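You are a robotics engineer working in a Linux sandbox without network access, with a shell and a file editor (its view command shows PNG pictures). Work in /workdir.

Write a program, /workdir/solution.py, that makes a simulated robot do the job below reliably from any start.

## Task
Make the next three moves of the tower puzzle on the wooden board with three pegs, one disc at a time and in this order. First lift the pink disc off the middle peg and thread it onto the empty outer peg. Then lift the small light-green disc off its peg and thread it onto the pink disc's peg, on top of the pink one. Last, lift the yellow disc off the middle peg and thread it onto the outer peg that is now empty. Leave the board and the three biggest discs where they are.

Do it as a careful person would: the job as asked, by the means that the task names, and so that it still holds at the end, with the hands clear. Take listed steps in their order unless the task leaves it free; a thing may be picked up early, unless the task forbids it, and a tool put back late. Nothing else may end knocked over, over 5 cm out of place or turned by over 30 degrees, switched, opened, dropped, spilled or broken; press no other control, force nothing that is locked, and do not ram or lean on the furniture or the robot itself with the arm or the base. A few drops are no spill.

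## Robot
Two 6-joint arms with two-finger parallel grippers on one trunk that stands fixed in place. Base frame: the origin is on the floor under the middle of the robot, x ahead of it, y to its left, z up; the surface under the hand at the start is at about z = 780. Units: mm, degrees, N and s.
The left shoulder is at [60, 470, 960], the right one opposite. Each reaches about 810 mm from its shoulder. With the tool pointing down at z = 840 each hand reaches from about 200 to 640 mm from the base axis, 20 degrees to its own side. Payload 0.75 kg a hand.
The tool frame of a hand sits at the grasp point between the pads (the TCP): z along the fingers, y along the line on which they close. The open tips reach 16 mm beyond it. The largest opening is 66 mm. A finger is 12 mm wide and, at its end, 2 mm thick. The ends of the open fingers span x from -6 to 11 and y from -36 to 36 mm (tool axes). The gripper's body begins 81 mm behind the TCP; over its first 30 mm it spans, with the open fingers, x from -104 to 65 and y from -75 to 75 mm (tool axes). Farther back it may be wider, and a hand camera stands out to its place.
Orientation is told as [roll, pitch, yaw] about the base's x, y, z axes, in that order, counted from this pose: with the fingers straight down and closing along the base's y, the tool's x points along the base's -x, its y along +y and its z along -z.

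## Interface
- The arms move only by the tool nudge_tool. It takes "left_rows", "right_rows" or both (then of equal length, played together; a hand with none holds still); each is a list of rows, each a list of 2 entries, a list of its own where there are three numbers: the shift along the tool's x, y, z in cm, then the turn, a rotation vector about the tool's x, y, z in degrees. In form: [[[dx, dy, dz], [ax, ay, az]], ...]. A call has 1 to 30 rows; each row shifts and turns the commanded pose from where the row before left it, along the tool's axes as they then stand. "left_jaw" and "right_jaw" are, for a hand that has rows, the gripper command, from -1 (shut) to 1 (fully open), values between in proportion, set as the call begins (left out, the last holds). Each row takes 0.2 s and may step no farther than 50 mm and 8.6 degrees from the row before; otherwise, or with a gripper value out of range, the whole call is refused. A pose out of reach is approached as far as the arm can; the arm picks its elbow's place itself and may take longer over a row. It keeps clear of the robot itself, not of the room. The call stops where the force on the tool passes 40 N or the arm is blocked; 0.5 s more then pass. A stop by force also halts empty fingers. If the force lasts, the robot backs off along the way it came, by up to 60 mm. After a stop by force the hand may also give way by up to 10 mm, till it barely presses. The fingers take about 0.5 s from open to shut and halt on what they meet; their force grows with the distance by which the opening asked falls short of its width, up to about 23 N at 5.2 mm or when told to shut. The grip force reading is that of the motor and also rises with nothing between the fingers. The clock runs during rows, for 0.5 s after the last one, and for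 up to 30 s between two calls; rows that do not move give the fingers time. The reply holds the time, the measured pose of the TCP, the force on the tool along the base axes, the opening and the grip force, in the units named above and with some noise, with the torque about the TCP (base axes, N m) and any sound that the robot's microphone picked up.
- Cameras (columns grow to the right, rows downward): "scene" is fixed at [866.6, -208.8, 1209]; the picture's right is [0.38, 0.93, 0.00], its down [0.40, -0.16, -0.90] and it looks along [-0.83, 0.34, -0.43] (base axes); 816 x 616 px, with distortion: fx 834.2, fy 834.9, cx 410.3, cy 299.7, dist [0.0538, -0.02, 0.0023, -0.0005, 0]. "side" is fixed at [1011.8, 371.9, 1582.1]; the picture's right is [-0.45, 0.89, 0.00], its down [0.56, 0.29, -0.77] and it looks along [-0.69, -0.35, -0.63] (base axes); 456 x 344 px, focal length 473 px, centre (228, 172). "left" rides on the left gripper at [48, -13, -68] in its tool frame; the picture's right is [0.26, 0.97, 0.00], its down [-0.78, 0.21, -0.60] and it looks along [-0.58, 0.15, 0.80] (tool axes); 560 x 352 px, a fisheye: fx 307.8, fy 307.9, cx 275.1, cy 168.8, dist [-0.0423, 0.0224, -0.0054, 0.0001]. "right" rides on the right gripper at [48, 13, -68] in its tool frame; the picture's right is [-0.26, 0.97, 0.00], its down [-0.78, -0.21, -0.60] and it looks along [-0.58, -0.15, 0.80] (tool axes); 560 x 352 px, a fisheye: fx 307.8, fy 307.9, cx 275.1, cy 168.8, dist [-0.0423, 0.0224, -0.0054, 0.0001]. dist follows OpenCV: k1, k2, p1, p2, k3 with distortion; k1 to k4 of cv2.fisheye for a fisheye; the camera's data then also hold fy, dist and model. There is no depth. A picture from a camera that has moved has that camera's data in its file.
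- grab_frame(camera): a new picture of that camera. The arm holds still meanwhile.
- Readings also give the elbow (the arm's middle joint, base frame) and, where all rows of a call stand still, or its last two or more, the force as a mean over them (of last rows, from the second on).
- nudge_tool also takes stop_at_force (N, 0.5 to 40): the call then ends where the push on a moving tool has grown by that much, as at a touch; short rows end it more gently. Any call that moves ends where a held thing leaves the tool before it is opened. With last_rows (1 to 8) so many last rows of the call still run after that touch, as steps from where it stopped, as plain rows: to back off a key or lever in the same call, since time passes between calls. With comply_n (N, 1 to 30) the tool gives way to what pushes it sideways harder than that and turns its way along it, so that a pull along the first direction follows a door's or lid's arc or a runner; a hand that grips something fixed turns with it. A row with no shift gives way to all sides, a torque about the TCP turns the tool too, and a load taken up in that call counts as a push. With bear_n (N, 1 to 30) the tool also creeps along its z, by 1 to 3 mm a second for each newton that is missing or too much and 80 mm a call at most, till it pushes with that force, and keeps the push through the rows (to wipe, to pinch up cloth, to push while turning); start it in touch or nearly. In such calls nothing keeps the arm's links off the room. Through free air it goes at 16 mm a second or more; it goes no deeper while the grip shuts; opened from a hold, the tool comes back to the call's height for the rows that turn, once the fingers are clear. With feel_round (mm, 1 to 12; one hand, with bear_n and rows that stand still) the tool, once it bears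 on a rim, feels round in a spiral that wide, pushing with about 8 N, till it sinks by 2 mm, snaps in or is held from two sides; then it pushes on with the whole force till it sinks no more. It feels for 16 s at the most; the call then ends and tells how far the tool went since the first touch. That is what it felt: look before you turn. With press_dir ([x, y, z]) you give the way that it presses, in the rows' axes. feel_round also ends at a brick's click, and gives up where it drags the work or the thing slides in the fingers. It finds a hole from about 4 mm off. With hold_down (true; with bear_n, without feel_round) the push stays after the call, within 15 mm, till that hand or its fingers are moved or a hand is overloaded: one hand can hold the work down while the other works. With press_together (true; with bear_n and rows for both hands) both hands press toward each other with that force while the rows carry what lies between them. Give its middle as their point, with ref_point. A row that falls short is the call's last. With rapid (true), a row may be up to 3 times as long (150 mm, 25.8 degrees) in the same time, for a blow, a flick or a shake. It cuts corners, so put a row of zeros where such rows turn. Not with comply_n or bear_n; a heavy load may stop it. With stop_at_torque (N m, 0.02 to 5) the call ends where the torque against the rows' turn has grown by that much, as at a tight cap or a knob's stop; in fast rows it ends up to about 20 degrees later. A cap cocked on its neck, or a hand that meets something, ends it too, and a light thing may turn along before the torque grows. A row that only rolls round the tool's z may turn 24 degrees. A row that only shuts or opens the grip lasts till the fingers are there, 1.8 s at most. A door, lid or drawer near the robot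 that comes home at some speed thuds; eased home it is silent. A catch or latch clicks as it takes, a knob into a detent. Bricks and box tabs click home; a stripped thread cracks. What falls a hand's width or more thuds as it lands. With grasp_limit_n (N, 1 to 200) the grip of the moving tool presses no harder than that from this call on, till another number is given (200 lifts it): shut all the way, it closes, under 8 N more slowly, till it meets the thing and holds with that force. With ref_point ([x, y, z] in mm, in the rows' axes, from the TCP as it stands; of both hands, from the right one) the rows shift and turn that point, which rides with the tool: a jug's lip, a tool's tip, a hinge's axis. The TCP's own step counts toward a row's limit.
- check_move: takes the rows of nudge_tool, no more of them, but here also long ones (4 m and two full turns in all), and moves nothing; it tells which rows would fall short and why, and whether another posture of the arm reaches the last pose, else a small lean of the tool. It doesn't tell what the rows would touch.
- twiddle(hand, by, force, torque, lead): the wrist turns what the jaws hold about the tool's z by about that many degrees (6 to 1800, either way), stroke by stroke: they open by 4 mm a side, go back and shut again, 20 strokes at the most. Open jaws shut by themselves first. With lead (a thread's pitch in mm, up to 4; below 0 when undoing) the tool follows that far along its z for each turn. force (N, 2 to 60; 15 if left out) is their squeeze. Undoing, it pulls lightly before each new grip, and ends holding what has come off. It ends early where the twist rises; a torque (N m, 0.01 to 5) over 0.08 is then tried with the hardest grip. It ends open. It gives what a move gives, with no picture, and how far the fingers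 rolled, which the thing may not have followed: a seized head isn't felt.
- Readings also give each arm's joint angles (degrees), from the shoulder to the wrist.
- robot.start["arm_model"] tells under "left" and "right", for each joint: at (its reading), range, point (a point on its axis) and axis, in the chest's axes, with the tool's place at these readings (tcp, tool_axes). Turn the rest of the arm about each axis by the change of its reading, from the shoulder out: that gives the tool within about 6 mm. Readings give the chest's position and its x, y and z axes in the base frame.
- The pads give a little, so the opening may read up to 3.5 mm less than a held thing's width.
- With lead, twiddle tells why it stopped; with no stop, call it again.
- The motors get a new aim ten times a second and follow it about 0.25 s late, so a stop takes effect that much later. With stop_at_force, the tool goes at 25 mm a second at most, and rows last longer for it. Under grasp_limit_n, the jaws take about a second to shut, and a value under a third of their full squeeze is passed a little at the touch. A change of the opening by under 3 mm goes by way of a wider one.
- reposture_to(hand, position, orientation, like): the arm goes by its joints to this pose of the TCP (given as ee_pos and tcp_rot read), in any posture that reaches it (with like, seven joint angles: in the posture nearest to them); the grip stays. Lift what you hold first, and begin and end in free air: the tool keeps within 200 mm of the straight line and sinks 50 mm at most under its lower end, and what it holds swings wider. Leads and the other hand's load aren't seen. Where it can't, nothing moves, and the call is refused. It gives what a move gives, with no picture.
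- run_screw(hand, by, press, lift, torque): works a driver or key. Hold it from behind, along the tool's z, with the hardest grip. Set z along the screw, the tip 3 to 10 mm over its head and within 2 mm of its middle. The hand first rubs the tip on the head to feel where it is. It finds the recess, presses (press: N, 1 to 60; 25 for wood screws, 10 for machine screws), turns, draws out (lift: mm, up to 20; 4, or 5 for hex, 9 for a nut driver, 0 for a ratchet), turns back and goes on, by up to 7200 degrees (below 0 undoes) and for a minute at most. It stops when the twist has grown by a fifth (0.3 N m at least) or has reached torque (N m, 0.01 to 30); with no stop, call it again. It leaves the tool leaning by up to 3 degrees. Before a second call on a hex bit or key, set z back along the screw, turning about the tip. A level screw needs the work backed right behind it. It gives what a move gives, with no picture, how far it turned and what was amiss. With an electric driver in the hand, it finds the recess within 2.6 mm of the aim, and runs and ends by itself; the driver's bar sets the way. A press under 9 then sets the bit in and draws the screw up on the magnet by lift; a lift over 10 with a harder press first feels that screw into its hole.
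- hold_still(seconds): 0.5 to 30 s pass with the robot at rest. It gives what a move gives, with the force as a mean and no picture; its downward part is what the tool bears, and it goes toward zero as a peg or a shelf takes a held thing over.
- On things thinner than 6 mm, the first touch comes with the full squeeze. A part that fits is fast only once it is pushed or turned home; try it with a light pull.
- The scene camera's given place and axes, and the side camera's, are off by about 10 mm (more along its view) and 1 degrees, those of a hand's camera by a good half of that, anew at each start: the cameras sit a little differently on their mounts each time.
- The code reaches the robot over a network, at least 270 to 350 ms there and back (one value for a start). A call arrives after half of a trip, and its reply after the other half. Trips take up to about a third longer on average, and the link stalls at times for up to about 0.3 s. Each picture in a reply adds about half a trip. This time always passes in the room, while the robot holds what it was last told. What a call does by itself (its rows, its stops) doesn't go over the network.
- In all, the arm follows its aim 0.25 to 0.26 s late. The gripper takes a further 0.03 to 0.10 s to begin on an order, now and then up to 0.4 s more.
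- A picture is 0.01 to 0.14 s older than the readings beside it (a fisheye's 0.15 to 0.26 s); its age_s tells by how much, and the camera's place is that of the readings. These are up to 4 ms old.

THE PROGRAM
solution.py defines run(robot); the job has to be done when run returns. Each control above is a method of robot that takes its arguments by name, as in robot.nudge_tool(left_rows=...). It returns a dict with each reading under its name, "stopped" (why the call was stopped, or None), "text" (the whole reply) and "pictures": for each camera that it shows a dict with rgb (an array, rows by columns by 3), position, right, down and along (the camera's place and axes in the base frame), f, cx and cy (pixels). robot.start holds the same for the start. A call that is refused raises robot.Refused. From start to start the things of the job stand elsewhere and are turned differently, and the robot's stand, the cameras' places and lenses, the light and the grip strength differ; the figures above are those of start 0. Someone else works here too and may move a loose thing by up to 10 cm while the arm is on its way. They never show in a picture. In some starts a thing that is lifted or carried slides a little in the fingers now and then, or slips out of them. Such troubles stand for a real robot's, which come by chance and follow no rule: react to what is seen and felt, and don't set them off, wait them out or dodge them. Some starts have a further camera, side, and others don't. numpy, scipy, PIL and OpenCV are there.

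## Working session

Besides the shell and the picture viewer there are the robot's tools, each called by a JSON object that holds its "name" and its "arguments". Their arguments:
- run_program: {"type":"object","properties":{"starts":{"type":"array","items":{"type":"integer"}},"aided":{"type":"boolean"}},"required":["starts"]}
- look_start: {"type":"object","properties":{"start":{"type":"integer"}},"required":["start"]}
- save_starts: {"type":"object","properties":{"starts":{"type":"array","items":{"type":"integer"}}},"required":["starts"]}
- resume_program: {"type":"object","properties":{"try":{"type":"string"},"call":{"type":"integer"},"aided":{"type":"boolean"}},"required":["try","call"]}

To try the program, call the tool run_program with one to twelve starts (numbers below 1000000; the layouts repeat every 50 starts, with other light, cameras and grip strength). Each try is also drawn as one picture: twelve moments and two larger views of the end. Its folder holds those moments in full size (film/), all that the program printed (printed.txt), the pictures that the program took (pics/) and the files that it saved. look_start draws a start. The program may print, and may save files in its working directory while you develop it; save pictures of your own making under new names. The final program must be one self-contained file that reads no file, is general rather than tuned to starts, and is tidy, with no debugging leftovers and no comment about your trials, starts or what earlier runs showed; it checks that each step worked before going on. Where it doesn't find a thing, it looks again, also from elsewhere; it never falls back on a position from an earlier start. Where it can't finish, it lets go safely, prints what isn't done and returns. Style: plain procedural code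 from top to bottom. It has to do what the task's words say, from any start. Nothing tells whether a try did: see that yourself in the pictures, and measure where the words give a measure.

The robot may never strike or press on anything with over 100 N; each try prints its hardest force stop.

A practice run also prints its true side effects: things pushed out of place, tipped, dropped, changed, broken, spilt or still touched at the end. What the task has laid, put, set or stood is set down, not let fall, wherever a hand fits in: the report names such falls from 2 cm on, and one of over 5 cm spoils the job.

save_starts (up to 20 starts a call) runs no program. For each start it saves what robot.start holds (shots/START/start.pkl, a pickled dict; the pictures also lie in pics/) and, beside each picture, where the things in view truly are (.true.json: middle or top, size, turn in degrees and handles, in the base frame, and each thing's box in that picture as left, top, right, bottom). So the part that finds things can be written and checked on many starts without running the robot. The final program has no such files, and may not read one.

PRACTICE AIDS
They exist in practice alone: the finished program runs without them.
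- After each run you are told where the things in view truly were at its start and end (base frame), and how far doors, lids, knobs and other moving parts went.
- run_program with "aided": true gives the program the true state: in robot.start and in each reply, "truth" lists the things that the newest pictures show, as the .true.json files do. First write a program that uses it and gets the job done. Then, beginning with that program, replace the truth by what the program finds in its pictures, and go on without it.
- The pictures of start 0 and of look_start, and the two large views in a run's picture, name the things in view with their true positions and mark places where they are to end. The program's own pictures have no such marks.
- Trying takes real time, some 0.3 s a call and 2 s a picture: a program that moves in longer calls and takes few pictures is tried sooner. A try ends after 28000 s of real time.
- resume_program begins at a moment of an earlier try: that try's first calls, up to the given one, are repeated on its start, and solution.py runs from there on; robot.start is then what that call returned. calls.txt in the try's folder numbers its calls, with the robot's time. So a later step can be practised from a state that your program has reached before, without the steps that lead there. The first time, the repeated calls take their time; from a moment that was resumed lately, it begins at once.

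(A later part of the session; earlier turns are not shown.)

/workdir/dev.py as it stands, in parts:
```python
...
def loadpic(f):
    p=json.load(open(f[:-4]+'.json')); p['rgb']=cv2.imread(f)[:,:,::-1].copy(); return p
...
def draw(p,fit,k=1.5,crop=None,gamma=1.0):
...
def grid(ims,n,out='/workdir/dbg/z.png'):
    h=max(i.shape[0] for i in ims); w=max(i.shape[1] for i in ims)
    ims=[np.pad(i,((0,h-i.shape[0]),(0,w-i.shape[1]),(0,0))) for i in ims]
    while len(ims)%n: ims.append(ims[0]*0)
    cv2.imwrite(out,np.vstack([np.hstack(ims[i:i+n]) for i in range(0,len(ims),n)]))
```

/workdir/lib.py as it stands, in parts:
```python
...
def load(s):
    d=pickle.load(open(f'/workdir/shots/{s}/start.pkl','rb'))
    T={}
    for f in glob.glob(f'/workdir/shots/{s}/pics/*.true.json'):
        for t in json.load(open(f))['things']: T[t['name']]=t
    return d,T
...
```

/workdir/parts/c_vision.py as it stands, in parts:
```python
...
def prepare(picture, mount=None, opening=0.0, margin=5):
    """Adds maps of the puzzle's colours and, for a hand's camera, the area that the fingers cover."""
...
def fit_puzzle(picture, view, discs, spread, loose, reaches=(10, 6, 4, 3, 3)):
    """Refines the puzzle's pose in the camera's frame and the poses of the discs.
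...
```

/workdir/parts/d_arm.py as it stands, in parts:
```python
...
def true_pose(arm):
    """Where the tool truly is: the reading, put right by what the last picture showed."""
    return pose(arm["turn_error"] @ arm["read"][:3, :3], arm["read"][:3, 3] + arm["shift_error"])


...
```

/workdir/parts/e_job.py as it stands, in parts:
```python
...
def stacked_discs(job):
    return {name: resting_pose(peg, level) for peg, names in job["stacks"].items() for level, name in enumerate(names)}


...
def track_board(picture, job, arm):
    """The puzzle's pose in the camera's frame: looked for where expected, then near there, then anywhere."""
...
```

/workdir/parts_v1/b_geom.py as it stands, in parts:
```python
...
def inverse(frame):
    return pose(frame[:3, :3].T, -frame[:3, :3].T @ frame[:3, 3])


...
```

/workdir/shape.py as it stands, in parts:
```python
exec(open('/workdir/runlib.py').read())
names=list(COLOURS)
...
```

```bash
cd /workdir && cut -c1-200 runs/006_start3/printed.txt | head -72
```

```text
room (array([235.5,  94.7]), np.float64(-2.6)) None  P(258,75,861)/0 S(255,7,800)/0 Y(258,75,846)/0 W(258,75,852)/0-92.0
mount [-11.6  -1.7   8.8] 0.85
  #4 n2 q0.99 p0.98/131 at[-97.   15.3 173.1] d[-30.7  18.3  -5.9] 
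  #5 n1 q0.93 p0.97/139 at[-96.9  14.7 173.6] d[ 0.  -0.6  0.5] 
SPOT pink (array([ 0. ,  0. , 68.9]), array([0., 0., 1.]))
PLAN pick pink left 9.4 lean 45 heading -0 board [264.9  75.5] err -5.4 [-0.5  2.2  1.1]
PLAN pick pink right inf none board [264.9  75.5] err 0.0 [0. 0. 0.]
jaw 49.2 -> 49.0 0.1 t 11.8
go [  0.    0.  157.8] [1.6 0.9 3. ] 
  #9 n1 q0.98 p0.98/55 at[  3.8   3.9 158.3] d[ 2.2  3.  -2.5] 
go [  0.    0.  122.6] [ 0.8  1.7 -0. ] 
  #11 n1 q1.00 p1.00/170 at[  0.8   3.1 122.6] d[0.1 1.3 0.1] 
go [ 0.   0.  86.9] [-0.  -1.  -0.4] 
mount [-11.6  -1.7   9. ] 0.93
  #13 n1 q0.99 p1.00/231 at[ 0.7  0.2 86.4] d[ 0.8  1.1 -0.1] 
go [  0.    0.  100.9] [ 0.5  0.3 -0.8] 
go [ 0.   0.  80.9] [0.5 0.7 0.7] 
go [ 0.   0.  69.4] [-0.7  0.1  1.2] 
  #18 n1 q0.99 p1.00/215 at[-0.6  0.6 70.5] d[ 0.1  0.5 -0. ] 
go [ 0.   0.  69.4] [ 1.  -0.6  0.3] 
  #20 n1 q0.99 p1.00/215 at[ 1.2 -0.8 69.9] d[ 0.1 -0.2  0.2] 
jaw 24.2 -> 37.7 32.7 t 34.6
  #22 n1 q0.99 p1.00/220 at[ 0.2 -1.4 69.8] d[ 0.1 -0.1 -0.2] D0.97 tilt[-0.7  1.4] hand[ 6.   0.2 10.3] w37.7  P(258,73,862)/1 Y(259,74,846)/0
go [ 0.   0.  75.8] [ 0.9 -0.3 -1.7] 
go [  0.   0. 102.] [ 0.1 -0.7  0.9] 
  #25 n1 q1.00 p1.00/189 at[ -0.9  -1.4 103.5] d[-0.7 -0.5  0.5] D0.99 tilt[-0.3  1.4] hand[ 6.2  0.1 10. ] w37.7  P(257,73,896)/1 S(255,6,800)/0 Y(258,74,846)/0
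go [  0.    0.  130.6] [0.  0.7 1.1] 
  #27 n1 q1.00 p1.00/114 at[ -0.3   0.1 131.5] d[-0.3 -0.6 -0.2] D1.00 tilt[-0.4  1.5] hand[ 6.2  0.1 10. ] w37.7  P(258,74,924)/2 W(258,74,852)/0-92.0
go [  0.    0.  157.8] [-0.2  0.1 -0.4] 
  #29 n1 q0.99 p0.98/62 at[  0.2  -0.5 157. ] d[ 0.3 -0.6 -0.3] D1.00 tilt[-0.7  1.6] hand[ 6.2  0.1 10.1] w37.3  P(257,74,950)/2
PLAN put 9.5 lean 44 heading -90
go [  0.   68.  157.8] [ 0.4 -0.3  0.3] 
  #32 NOBOARD n2 q0.76 p0.73/26 at[  0.4  68.4 156.6] d[0. 0. 0.] D1.00 tilt[10.5 -0.4] hand[ 7.7  0.1 10.7] w36.3  P(269,140,960)/9
  #33 NOBOARD n2 q0.88 p0.57/30 at[  0.4  68.3 156.6] d[0. 0. 0.] D1.00 tilt[10.6 -0.4] hand[ 7.7  0.1 10.8] w36.3  P(269,139,960)/9
  #34 n2 q0.89 p0.58/31 at[ 15.2  94.6 175.9] d[14.7 26.3 19.4] D1.00 tilt[10.   2.9] hand[ 7.7  0.1 10.8] w36.3  P(269,139,961)/9
The pink disc: the board has been moved.
go [ 15.2  94.6 157.8] [ 0.1 -1.   1.3] 
PLAN put 13.8 lean 46 heading -110
go [  0.   68.  157.8] [ 0.6 -0.3 -1. ] 
  #37 NOBOARD n2 q0.85 p0.46/24 at[  0.5  68.  157. ] d[0. 0. 0.] D1.00 tilt[ 0.2 -0.3] hand[ 7.8 -0.  10.5] w36.3  P(254,113,941)/3
  #38 NOBOARD n2 q0.87 p0.50/24 at[  0.5  68.  157. ] d[0. 0. 0.] D1.00 tilt[ 0.2 -0.3] hand[ 7.8 -0.1 10.4] w36.3 
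  #39 NOBOARD n2 q0.85 p0.46/24 at[  0.5  68.  157. ] d[0. 0. 0.] D1.00 tilt[ 0.2 -0.2] hand[ 7.7 -0.  10.5] w36.3 
The pink disc: the camera has lost sight of it.
go [  0.5  68.  157.8] [ 2.  -1.2 -0.3] 
PLAN put 13.8 lean 46 heading -110
go [  0.   68.  157.8] [-0.4 -0.2  0.8] 
  #44 NOBOARD n2 q0.89 p0.50/20 at[ -0.4  67.9 158.7] d[0. 0. 0.] D1.00 tilt[-0. -0.] hand[ 7.8 -0.1 10.4] w36.3  P(253,113,943)/3
  #45 NOBOARD n2 q0.89 p0.50/20 at[ -0.4  67.9 158.7] d[0. 0. 0.] D1.00 tilt[-0. -0.] hand[ 7.8 -0.1 10.4] w36.3 
  #46 NOBOARD n2 q0.89 p0.50/20 at[ -0.4  67.8 158.6] d[0. 0. 0.] D1.00 tilt[0.  0.1] hand[ 7.8 -0.  10.4] w36.3 
The pink disc: the camera has lost sight of it.
go [ -0.4  67.8 157.8] [ 0.1  1.  -0.8] 
PLAN put 13.8 lean 46 heading -110
go [  0.   68.  157.8] [-0.1 -0.3  1.1] 
  #49 NOBOARD n2 q0.88 p0.50/20 at[ -0.1  67.7 158.9] d[0. 0. 0.] D1.00 tilt[ 0.3 -0.1] hand[ 7.8 -0.1 10.4] w36.3 
  #50 NOBOARD n2 q0.88 p0.50/20 at[ -0.1  67.7 158.9] d[0. 0. 0.] D1.00 tilt[ 0.3 -0.1] hand[ 7.8 -0.1 10.4] w36.3  P(253,112,943)/3
  #51 NOBOARD n2 q0.89 p0.52/21 at[ -0.1  67.7 158.9] d[0. 0. 0.] D1.00 tilt[ 0.3 -0.1] hand[ 7.8 -0.1 10.4] w36.3 
The pink disc: the camera has lost sight of it.
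go [ -0.1  67.7 157.8] [-0.8  0.3 -0.7] 
PLAN put 13.8 lean 46 heading -110
go [  0.   68.  157.8] [-0.6  0.6  0.3] 
  #54 NOBOARD n2 q0.87 p0.52/23 at[ -0.6  68.5 158.1] d[0. 0. 0.] D1.00 tilt[0.2 0. ] hand[ 7.7 -0.  10.5] w36.3  P(253,114,942)/3
  #55 NOBOARD n2 q0.85 p0.43/23 at[ -0.6  68.6 158.1] d[0. 0. 0.] D1.00 tilt[ 0.2 -0. ] hand[ 7.8 -0.  10.4] w36.3 
  #56 NOBOARD n2 q0.85 p0.46/24 at[ -0.6  68.5 158.1] d[0. 0. 0.] D1.00 tilt[0.2 0. ] hand[ 7.7 -0.  10.5] w36.3 
The pink disc: the camera has lost sight of it.
go [ -0.6  68.5 157.8] [ 0.4  0.6 -0.4] 
PLAN put 13.9 lean 46 heading -110
go [  0.   68.  157.8] [-1.  -0.4  0.7] 
  #59 NOBOARD n2 q0.88 p0.50/20 at[ -1.   67.6 158.5] d[0. 0. 0.] D1.00 tilt[0.2 0.1] hand[ 7.7 -0.  10.5] w36.3  P(253,113,942)/3
  #60 NOBOARD n2 q0.88 p0.50/20 at[ -1.   67.6 158.5] d[0. 0. 0.] D1.00 tilt[0.2 0.1] hand[ 7.7 -0.  10.5] w36.3  P(253,113,943)/3
  #61 NOBOARD n2 q0.88 p0.50/20 at[ -1.   67.6 158.5] d[0. 0. 0.] D1.00 tilt[0.2 0. ] hand[ 7.8 -0.1 10.5] w36.3  P(253,112,943)/3
The pink disc: the camera has lost sight of it.
go [ -1.   67.6 157.8] [ 0.5  1.1 -1.2] 
```

View /workdir/runs/006_start3/film.png

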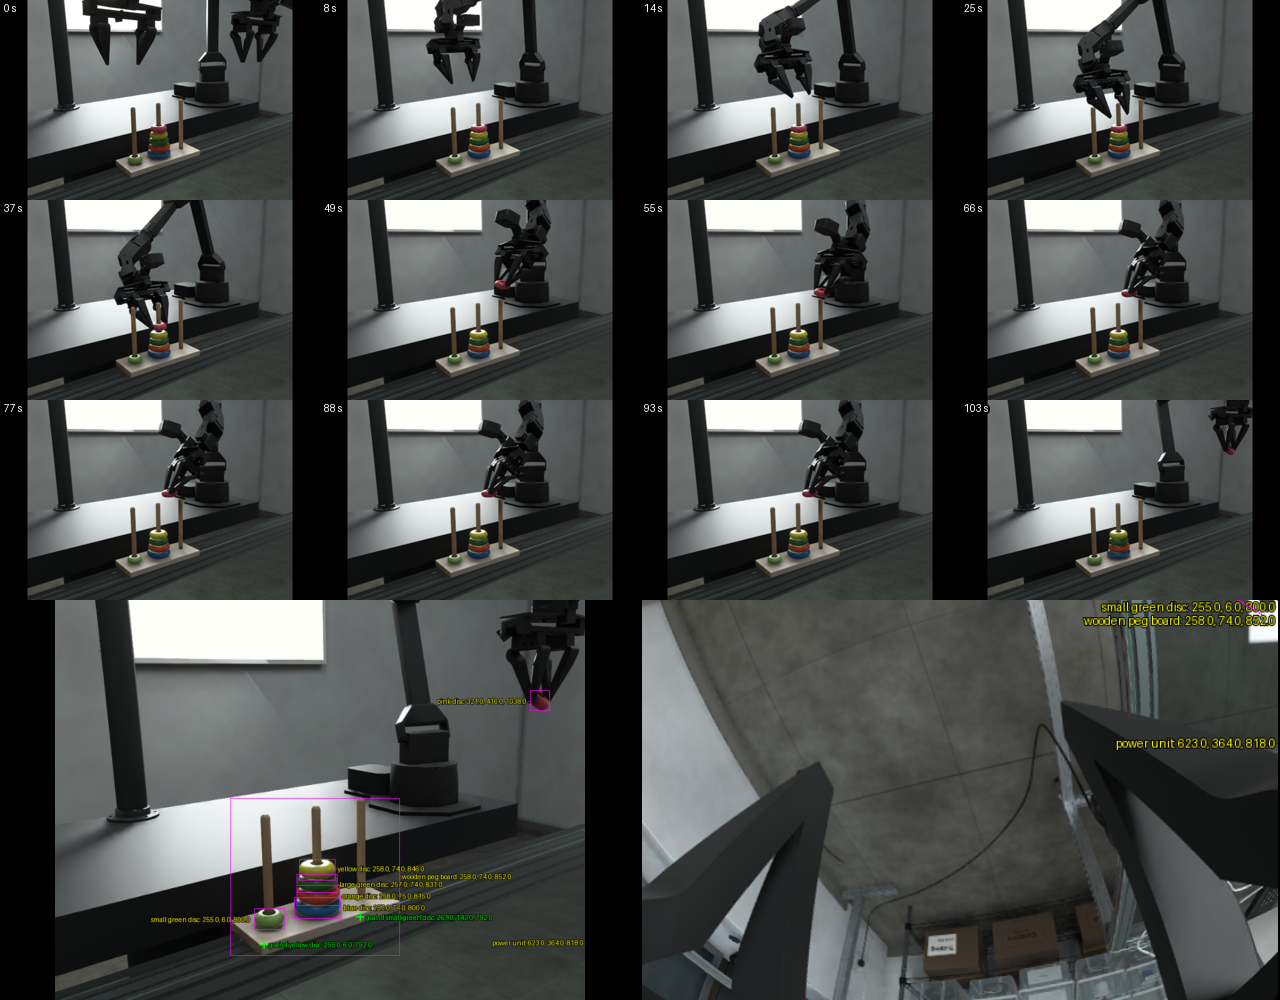

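```bash
cd /workdir && cat > runlib.py <<'E'
exec(open('/workdir/dev.py').read())
def looks_of(run):
    """list of dicts: call, job, arm (state before the look), file, truth"""
    L=pickle.load(open(run+'/log.pkl','rb'))
    pics=sorted(glob.glob(run+'/pics/*.png'))
    pics=[p for p in pics if not os.path.basename(p).startswith('000')]
    out=[];k=-1;truth=None
    for e in L:
        if e[0]=='grab_frame': k+=1; truth=e[2].get('truth')
        if e[0]=='look':
            out.append(dict(call=e[2],job=e[1][0],arm=e[1][1],file=pics[k],truth=truth))
    return out
def pic_of(d):
    return prepare(loadpic(d['file']),d['arm']['mount'],d['arm']['opening'])
def fit_at(p,d,view,reaches=(3,)):
    job,arm=d['job'],d['arm']
    free={job['held']:inverse(arm['mount']@view)@job['in_hand']} if job['held'] else job['stray']
    return fit_puzzle(p,view,{**stacked_discs(job),**free},(5,2),dict.fromkeys(free,(6,6,8)),reaches)
def predicted(d): return inverse(true_pose(d['arm'])@d['arm']['mount'])@d['job']['board']
E
cat > show.py <<'E'
exec(open('/workdir/runlib.py').read())
ims=[]
for a in sys.argv[1:]:
    run,calls=a.split(':'); calls=[int(c) for c in calls.split(',')]
    for d in looks_of(glob.glob('runs/'+run)[-1]):
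        if d['call'] in calls:
            p=pic_of(d); v=track_board(p,d['job'],d['arm'])
            fit=fit_at(p,d,predicted(d),(10,6,4,3,3)) if v is None else fit_at(p,d,v)
            im=draw(p,fit,1.15,gamma=0.75); cv2.putText(im,'%s #%d %s'%(run,d['call'],'ok' if v is not None else 'NO'),(5,395),0,0.6,(255,255,0),2); ims.append(im)
grid(ims,3)
E
python3 show.py 006_start3:9,29,32,34,37 006_start13:170,172 006_start30:165 006_start10:174
```

```text
(no output)
```

View /workdir/dbg/z.png

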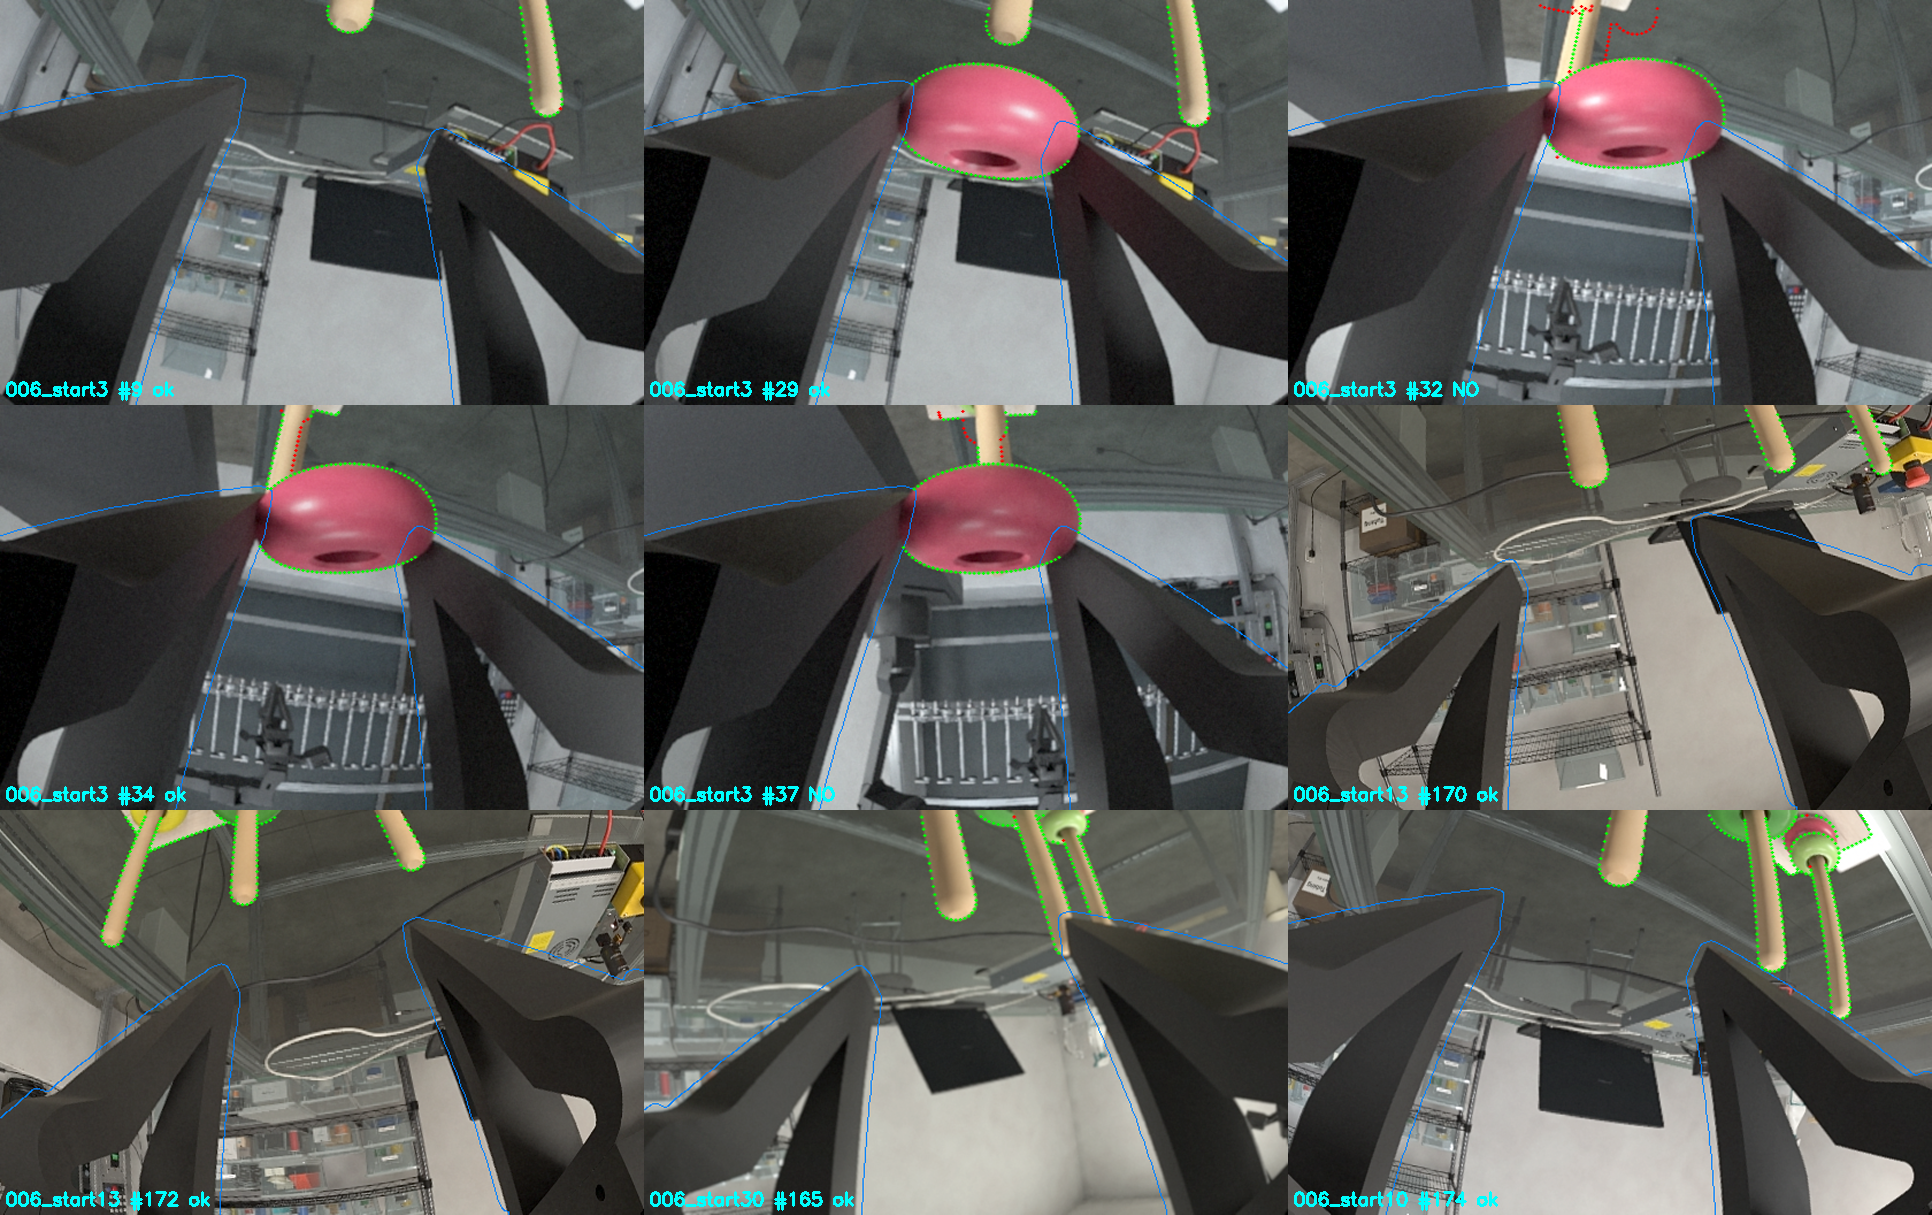

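```bash
cd /workdir && cat > brief.py <<'E'
import sys,re
# prints only the notable lines of a printed.txt
for run in sys.argv[1:]:
    print('==',run)
    for l in open(run+'/printed.txt'):
        l=l.rstrip()
        if l.startswith('go'):
            v=[[float(x) for x in g.split()] for g in re.findall(r'\[([^\]]*)\]',l)[:2]]
            if (max(abs(v[1][0]),abs(v[1][1]))>2.5 and v[0][2]<140) or not l.endswith(']'): print(l[:150])
        elif l.startswith('  #'):
            d=re.search(r' d\[([^\]]*)\]',l); D=re.search(r' D([\d.]+)',l); q=re.search(r'q([\d.]+) p([\d.]+)/(\d+)',l)
            if 'NOBOARD' in l or ' n1 ' not in l or (d and max(abs(float(x)) for x in d.group(1).split())>2.5) or (D and float(D.group(1))<0.75) or (q and (float(q.group(1))<0.65 or float(q.group(2))<0.7)): print(l[:190])
        elif l.startswith('jaw'):
            if float(l.split()[1])<30: print(l)
        elif l.startswith('SPOT') and 'array([0., 0., 1.])' in l: pass
        else: print(l[:170])
E
python3 brief.py runs/006_start13 runs/006_start30 runs/006_start10; grep -n -A12 "^  #13[0-4]" runs/006_start30/printed.txt | cut -c1-200 | head -24
```

```text
== runs/006_start13
room (array([470.3, -24.6]), np.float64(-2.1)) None  P(471,-22,861)/0 S(468,-90,800)/0 Y(472,-22,846)/0 W(471,-22,852)/0-92.0
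mount [ 2.2 -1.1 -2.4] 0.95
  #4 n1 q0.94 p0.99/136 at[-83.8  -7.8 183.7] d[ 1.  -2.9  2.2]
PLAN pick pink left 4.3 lean 45 heading -5 board [469.5 -21.4] err 2.3 [-0.2 -0.6  1.7]
mount [ 2.2 -1.1 -2.4] 0.98
jaw 24.2 -> 37.1 33.3 t 39.4
PLAN put 4.0 lean 45 heading -15
PLAN put 3.9 lean 45 heading -15
SPOT pink None
PLAN pick light-green left 21.0 lean 55 heading -10 board [469.4 -21.5] err 2.3 [-0.2 -0.4  1.9]
PLAN pick light-green right 8.7 lean 55 heading 10 board [469.4 -21.5] err 0.0 [0. 0. 0.]
mount [ 4.6 -0.2 -1.5] 0.97
  #66 n1 q0.98 p0.97/128 at[-90.4   0.3 180.2] d[-3.6  1.7  1. ]
PLAN pick light-green right 9.2 lean 55 heading 15 board [472.7 -23. ] err 1.0 [1.7 0.8 0. ]
mount [ 4.5 -0.3 -1.4] 0.97
jaw 19.4 -> 32.4 33.0 t 121.1
  #83 n1 q0.81 p0.96/93 at[ -0.3 -68.1   7.8] d[-0.3 -0.1  0.1] D0.58! tilt[0.7 1.2] hand[ 3.3 -0.3 11.9] w32.4  S(469,-91,801)/0
PLAN put 4.7 lean 55 heading -0
PLAN put 5.1 lean 55 heading -0
  #115 n1 q0.84 p0.95/130 at[ 1.3 67.9 34.2] d[ 0.3  0.1 -0.1] D0.56! tilt[-0.5  0.8] hand[-2.2 -0.7 19.6] w32.4  S(474,45,827)/0
  #118 n1 q0.84 p0.95/111 at[ 0.5 68.4 24.5] d[ 0.1 -0.1 -0.3] D0.58! tilt[ 0.2 -0.4] hand[-1.7 -0.9 19. ] w32.4  S(473,46,817)/0
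SPOT light-green None
PLAN pick yellow right 4.8 lean 50 heading -0 board [473.2 -23.2] err 0.8 [ 1.6  0.8 -0.1]
jaw 28.8 -> 42.1 33.2 t 197.2
PLAN put 3.0 lean 50 heading 15
PLAN put 3.0 lean 50 heading 15
SPOT yellow (array([332.9, 372.3,  -7.3]), array([0.1, 0.3, 1. ]))
SPOT yellow (array([308.9, 322. ,  -6.4]), array([0. , 0.3, 1. ]))
All three moves are made.
real time 440
== runs/006_start30
room (array([ 480.1, -190.7]), np.float64(-2.7)) None  P(471,-186,861)/0 S(468,-254,800)/0 Y(471,-187,846)/0 W(471,-186,852)/0-92.0
mount [-1.5 -3.3  5.8] 0.93
  #5 n1 q0.98 p1.00/145 at[-70.2  -9.5 179.6] d[13.7 -5.9  1. ]
PLAN pick pink right 1.4 lean 40 heading -5 board [ 466.3 -184.7] err 1.2 [-1.5  0.2 -0.9]
mount [-1.6 -3.3  5.9] 0.94
jaw 24.2 -> 37.3 33.2 t 29.7
PLAN put 1.2 lean 40 heading -30
PLAN put 1.2 lean 40 heading -30
SPOT pink None
  #48 n1 q0.97 p0.96/137 at[-83.3  -6.1 183.1] d[ 1.4 -1.4 -3.2]
PLAN pick light-green right 4.6 lean 50 heading 5 board [ 467.7 -183.7] err 0.4 [-1.5  0.1 -0.3]
  #53 n1 q1.00 p1.00/45 at[  1.  -65.3 161.6] d[1.1 2.8 1.8]
go [  0.  -68.   25.6] [ 0.6 -2.7 -0.2]
  #67 n2 q0.81 p0.93/70 at[  0.3 -69.2   7.8] d[ 0.4  0.2 -0. ]
  #69 NOBOARD n7 none at[  0.5 -68.9   8.1] d[0. 0. 0.]
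  #70 n2 q0.80 p0.92/71 at[  0.7 -68.5   8.4] d[0.2 0.4 0.3]
jaw 19.4 -> 33.0 32.4 t 102.8
  #72 NOBOARD n7 q0.18 p0.48/66 at[  0.9 -67.3   8.6] d[0. 0. 0.] D0.91 tilt[-0.8 -0.1] hand[ 5.6 -0.2 10.5] w33.0  S(469,-254,801)/0
PLAN put 0.2 lean 49 heading -15
  #88 n1 q1.00 p1.00/151 at[ -2.5  67.8 161.4] d[-2.6 -0.6  2.3] D1.00 tilt[-0.4 -0.3] hand[ 5.6 -0.3 10.4] w33.0  S(473,-119,954)/0
PLAN put 0.2 lean 50 heading -15
  #103 n1 q0.90 p0.99/101 at[ 1.5 66.4 22.9] d[ 0.1  0.4 -0.1] D0.58! tilt[1.7 0.4] hand[ 5.  -0.1 11.1] w33.0  P(476,-118,800)/0 S(477,-121,815)/0 Y(473,-188,846)/0 W(472,-187,852)/0-93.0
SPOT light-green None
  #110 n1 q0.92 p0.95/133 at[-85.3  -7.7 180.4] d[ 1.  -3.8 -3.9]
PLAN pick yellow right 4.6 lean 45 heading -5 board [ 467.4 -182.7] err 0.4 [-1.5  0.1  0.5]
  #115 n1 q1.00 p1.00/87 at[  1.1   2.  159.2] d[0.1 4.1 2.4]
jaw 28.8 -> 42.6 33.1 t 178.5
PLAN put 4.4 lean 45 heading 60
  #140 n2 q0.91 p0.87/100 at[ -4.2 -60.4 170.3] d[-5.3  8.5 11.8] D0.97 tilt[3.3 3.9] hand[ 4.8 -0.1 11.1] w42.6  Y(463,-250,946)/2
PLAN put 3.9 lean 45 heading 55
  #142 n1 q0.94 p0.98/119 at[  0.8 -68.5 140.8] d[ 0.6  1.2 -6.1] D0.92 tilt[-0.  -1.4] hand[ 4.7 -0.1 11.1] w42.6  Y(467,-257,924)/5
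  #144 n1 q0.95 p0.97/119 at[  0.4 -69.8 145.7] d[ 0.1 -0.2 -4. ] D0.94 tilt[-1.5 -1.4] hand[ 4.7 -0.1 11.1] w42.6  P(476,-118,800)/0 S(477,-121,815)/0 Y(466,-258,933)/4 W(472,-188,852)/0-94
  #146 n1 q0.97 p0.98/122 at[  0.  -67.6 144.5] d[-0.4 -1.  -3.5] D0.95 tilt[-1.  -0.8] hand[ 4.7 -0.1 11.1] w42.6  Y(467,-256,934)/2
go [  0.  -68.   72.5] [-1.5 -2.6 -1.8]
  #165 n1 q0.97 p0.98/129 at[ -1.5 -71.8 148.1] d[-0.7 -3.7 -4.5]  Y(470,-256,800)/0
SPOT yellow (array([303. , 531.6,  -6.9]), array([0.2, 0.2, 1. ]))
  #168 n1 q0.96 p0.96/138 at[-34.2 185.6 179.9] d[ 0.9 -7.8  5. ]
All three moves are made.
real time 442
== runs/006_start10
room (array([285.1,  13.7]), np.float64(-3.0)) None  P(289,25,861)/0 S(286,-43,800)/0 Y(290,25,846)/0 W(289,25,852)/0-92.0
mount [-6.1  4.1  4.9] 0.93
  #4 n2 q0.99 p1.00/141 at[-90.3 -29.  182.3] d[ -3.6 -24.2   1.2]
PLAN pick pink left 5.6 lean 35 heading -5 board [290.9  37.7] err 1.3 [-0.  -3.6 -4.6]
mount [-6.1  4.2  5. ] 0.95
jaw 24.2 -> 37.2 28.4 t 34.6
PLAN put 5.3 lean 35 heading -25
PLAN put 6.7 lean 37 heading -30
  #58 n1 q1.00 p1.00/106 at[  7.5  69.  149.4] d[5.  1.3 3.3]  P(293,94,800)/0 S(286,-44,800)/0 Y(290,24,846)/0 W(289,24,852)/0-92.0
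SPOT pink None
  #61 n1 q0.97 p0.98/131 at[-85.4  -3.1 175.5] d[ 1.5  3.5 -2.4]
SPOT light-green None
SPOT light-green None
room (array([289.8,  36.4]), np.float64(-3.0)) None
SPOT light-green None
  #70 n1 q0.95 p0.96/103 at[ -93.3 -118.7  174.3] d[-4.8  2.1 -2.5]
PLAN pick light-green left 5.9 lean 35 heading 10 board [292.3  33.9] err -0.4 [-0.4 -3.6 -3.3]
  #74 n1 q0.99 p0.99/154 at[  0.4 -69.6 156.5] d[ 0.6 -2.6  2.3]
jaw 19.4 -> 32.7 27.8 t 129.8
PLAN put 1.3 lean 35 heading -20
PLAN put 1.3 lean 35 heading -20
  #126 n1 q1.00 p1.00/69 at[  4.9  68.4 155.9] d[5.7 0.6 3.3]
SPOT light-green None
  #128 n1 q0.93 p0.95/123 at[-83.7  -2.9 178. ] d[ 2.7  2.9 -2.4]
PLAN pick yellow left 12.9 lean 35 heading -5 board [289.9  36.9] err 0.8 [ 0.  -3.4 -4.5]
PLAN pick yellow right 9.1 lean 35 heading -5 board [289.9  36.9] err 0.0 [0. 0. 0.]
jaw 28.8 -> 42.6 28.1 t 195.5
PLAN put 7.6 lean 35 heading 15
PLAN put 7.7 lean 35 heading 15
SPOT yellow (array([483.4, 311.2,  -6.4]), array([0.2, 0.3, 1. ]))
  #176 NOBOARD n2 none at[371.8 307.  181.4] d[0. 0. 0.]
SPOT yellow None
All three moves are made.
real time 480
130:  #131 n1 q1.00 p1.00/261 at[ 0.3 -0.2 85.3] d[-0.3 -0.5  0.3] D1.00 tilt[ 0.  -0.6] hand[ 4.2 -0.1 11.2] w42.6  Y(472,-187,877)/1
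131-go [  0.    0.  109.5] [-0.3  0.2  1. ] 
132:  #133 n1 q1.00 p1.00/214 at[ -0.4  -0.4 110.4] d[-0.2 -0.6 -0. ] D1.00 tilt[-0.1 -0.6] hand[ 4.2 -0.1 11.2] w42.6  Y(471,-187,903)/1
133-go [  0.    0.  134.1] [-0.6  0.2 -0.1] 
134-  #135 n1 q1.00 p1.00/154 at[ -1.   -0.2 133.8] d[-0.3 -0.4 -0.2] D1.00 tilt[-0.4  0.2] hand[ 4.3 -0.1 11.1] w42.6  Y(471,-187,926)/0
135-go [  0.    0.  157.8] [-1.   1.1 -0.9] 
136-  #137 n1 q1.00 p1.00/99 at[ -1.1   0.8 156.2] d[-0.2 -0.3 -0.6] D1.00 tilt[-0.4 -0.2] hand[ 4.2 -0.1 11.2] w42.6  Y(471,-186,949)/0
137-PLAN put 4.4 lean 45 heading 60
138-go [  0.  -68.  157.8] [ 1.3 -0.4  0.9] 
139-  #140 n2 q0.91 p0.87/100 at[ -4.2 -60.4 170.3] d[-5.3  8.5 11.8] D0.97 tilt[3.3 3.9] hand[ 4.8 -0.1 11.1] w42.6  Y(463,-250,946)/2
140-PLAN put 3.9 lean 45 heading 55
141-go [  0.  -68.  146.8] [ 0.2 -1.8  0.1] 
142-  #142 n1 q0.94 p0.98/119 at[  0.8 -68.5 140.8] d[ 0.6  1.2 -6.1] D0.92 tilt[-0.  -1.4] hand[ 4.7 -0.1 11.1] w42.6  Y(467,-257,924)/5
143-go [  0.  -68.  146.8] [ 0.3 -1.6  2.9] 
144-  #144 n1 q0.95 p0.97/119 at[  0.4 -69.8 145.7] d[ 0.1 -0.2 -4. ] D0.94 tilt[-1.5 -1.4] hand[ 4.7 -0.1 11.1] w42.6  P(476,-118,800)/0 S(477,-121,815)/0 Y(466,-258,933)/4 W(472,-188,852)/0-94.0
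```

```bash
cd /workdir && python3 - <<'E'
exec(open('dev.py').read())
import collections
R=collections.defaultdict(list)
for s in range(50):
    d,T=load(s); b=T['wooden peg board']['centre']
    for n,t in T.items():
        if 'disc' in n or 'peg' in n: continue
        c=t.get('centre') or t.get('top'); sz=t.get('size')
        R[n].append(list(c)+[c[0]-b[0],c[1]-b[1]]+(list(sz) if sz else [0,0,0]))
for n,v in R.items():
    v=np.array(v,float); print('%-24s'%n,len(v),v[:,:5].min(0).astype(int),v[:,:5].max(0).astype(int),v[0,5:])
E
```

```text
terminal cover           50 [553 167 816 132 182] [603 367 816 295 403] [0. 0. 0.]
mains cord               40 [ 673 -171  783  252 -156] [723  29 783 384  65] [0. 0. 0.]
power unit               34 [623 214 818 202 229] [673 414 818 365 450] [220. 319.  78.]
red stop button          36 [580 273 869 159 288] [630 423 869 322 509] [0. 0. 0.]
black capacitor          19 [685 258 863 264 273] [735 458 863 427 423] [30. 30. 55.]
servo drive              1 [667 531 819 288 506] [667 531 819 288 506] [86. 76. 79.]
small grey parts bag     2 [642 361 786 221 401] [642 511 786 384 436] [0. 0. 0.]
servo plug               1 [660 532 821 402 457] [660 532 821 402 457] [15. 13. 11.]
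mains plug               1 [ 695 -309  678  274 -206] [ 695 -309  678  274 -206] [36. 40. 43.]
```

```bash
cd /workdir && python3 show.py 006_start30:140,142,144,53,69,72 006_start10:61,63 006_start13:115
```

```text
(no output)
```

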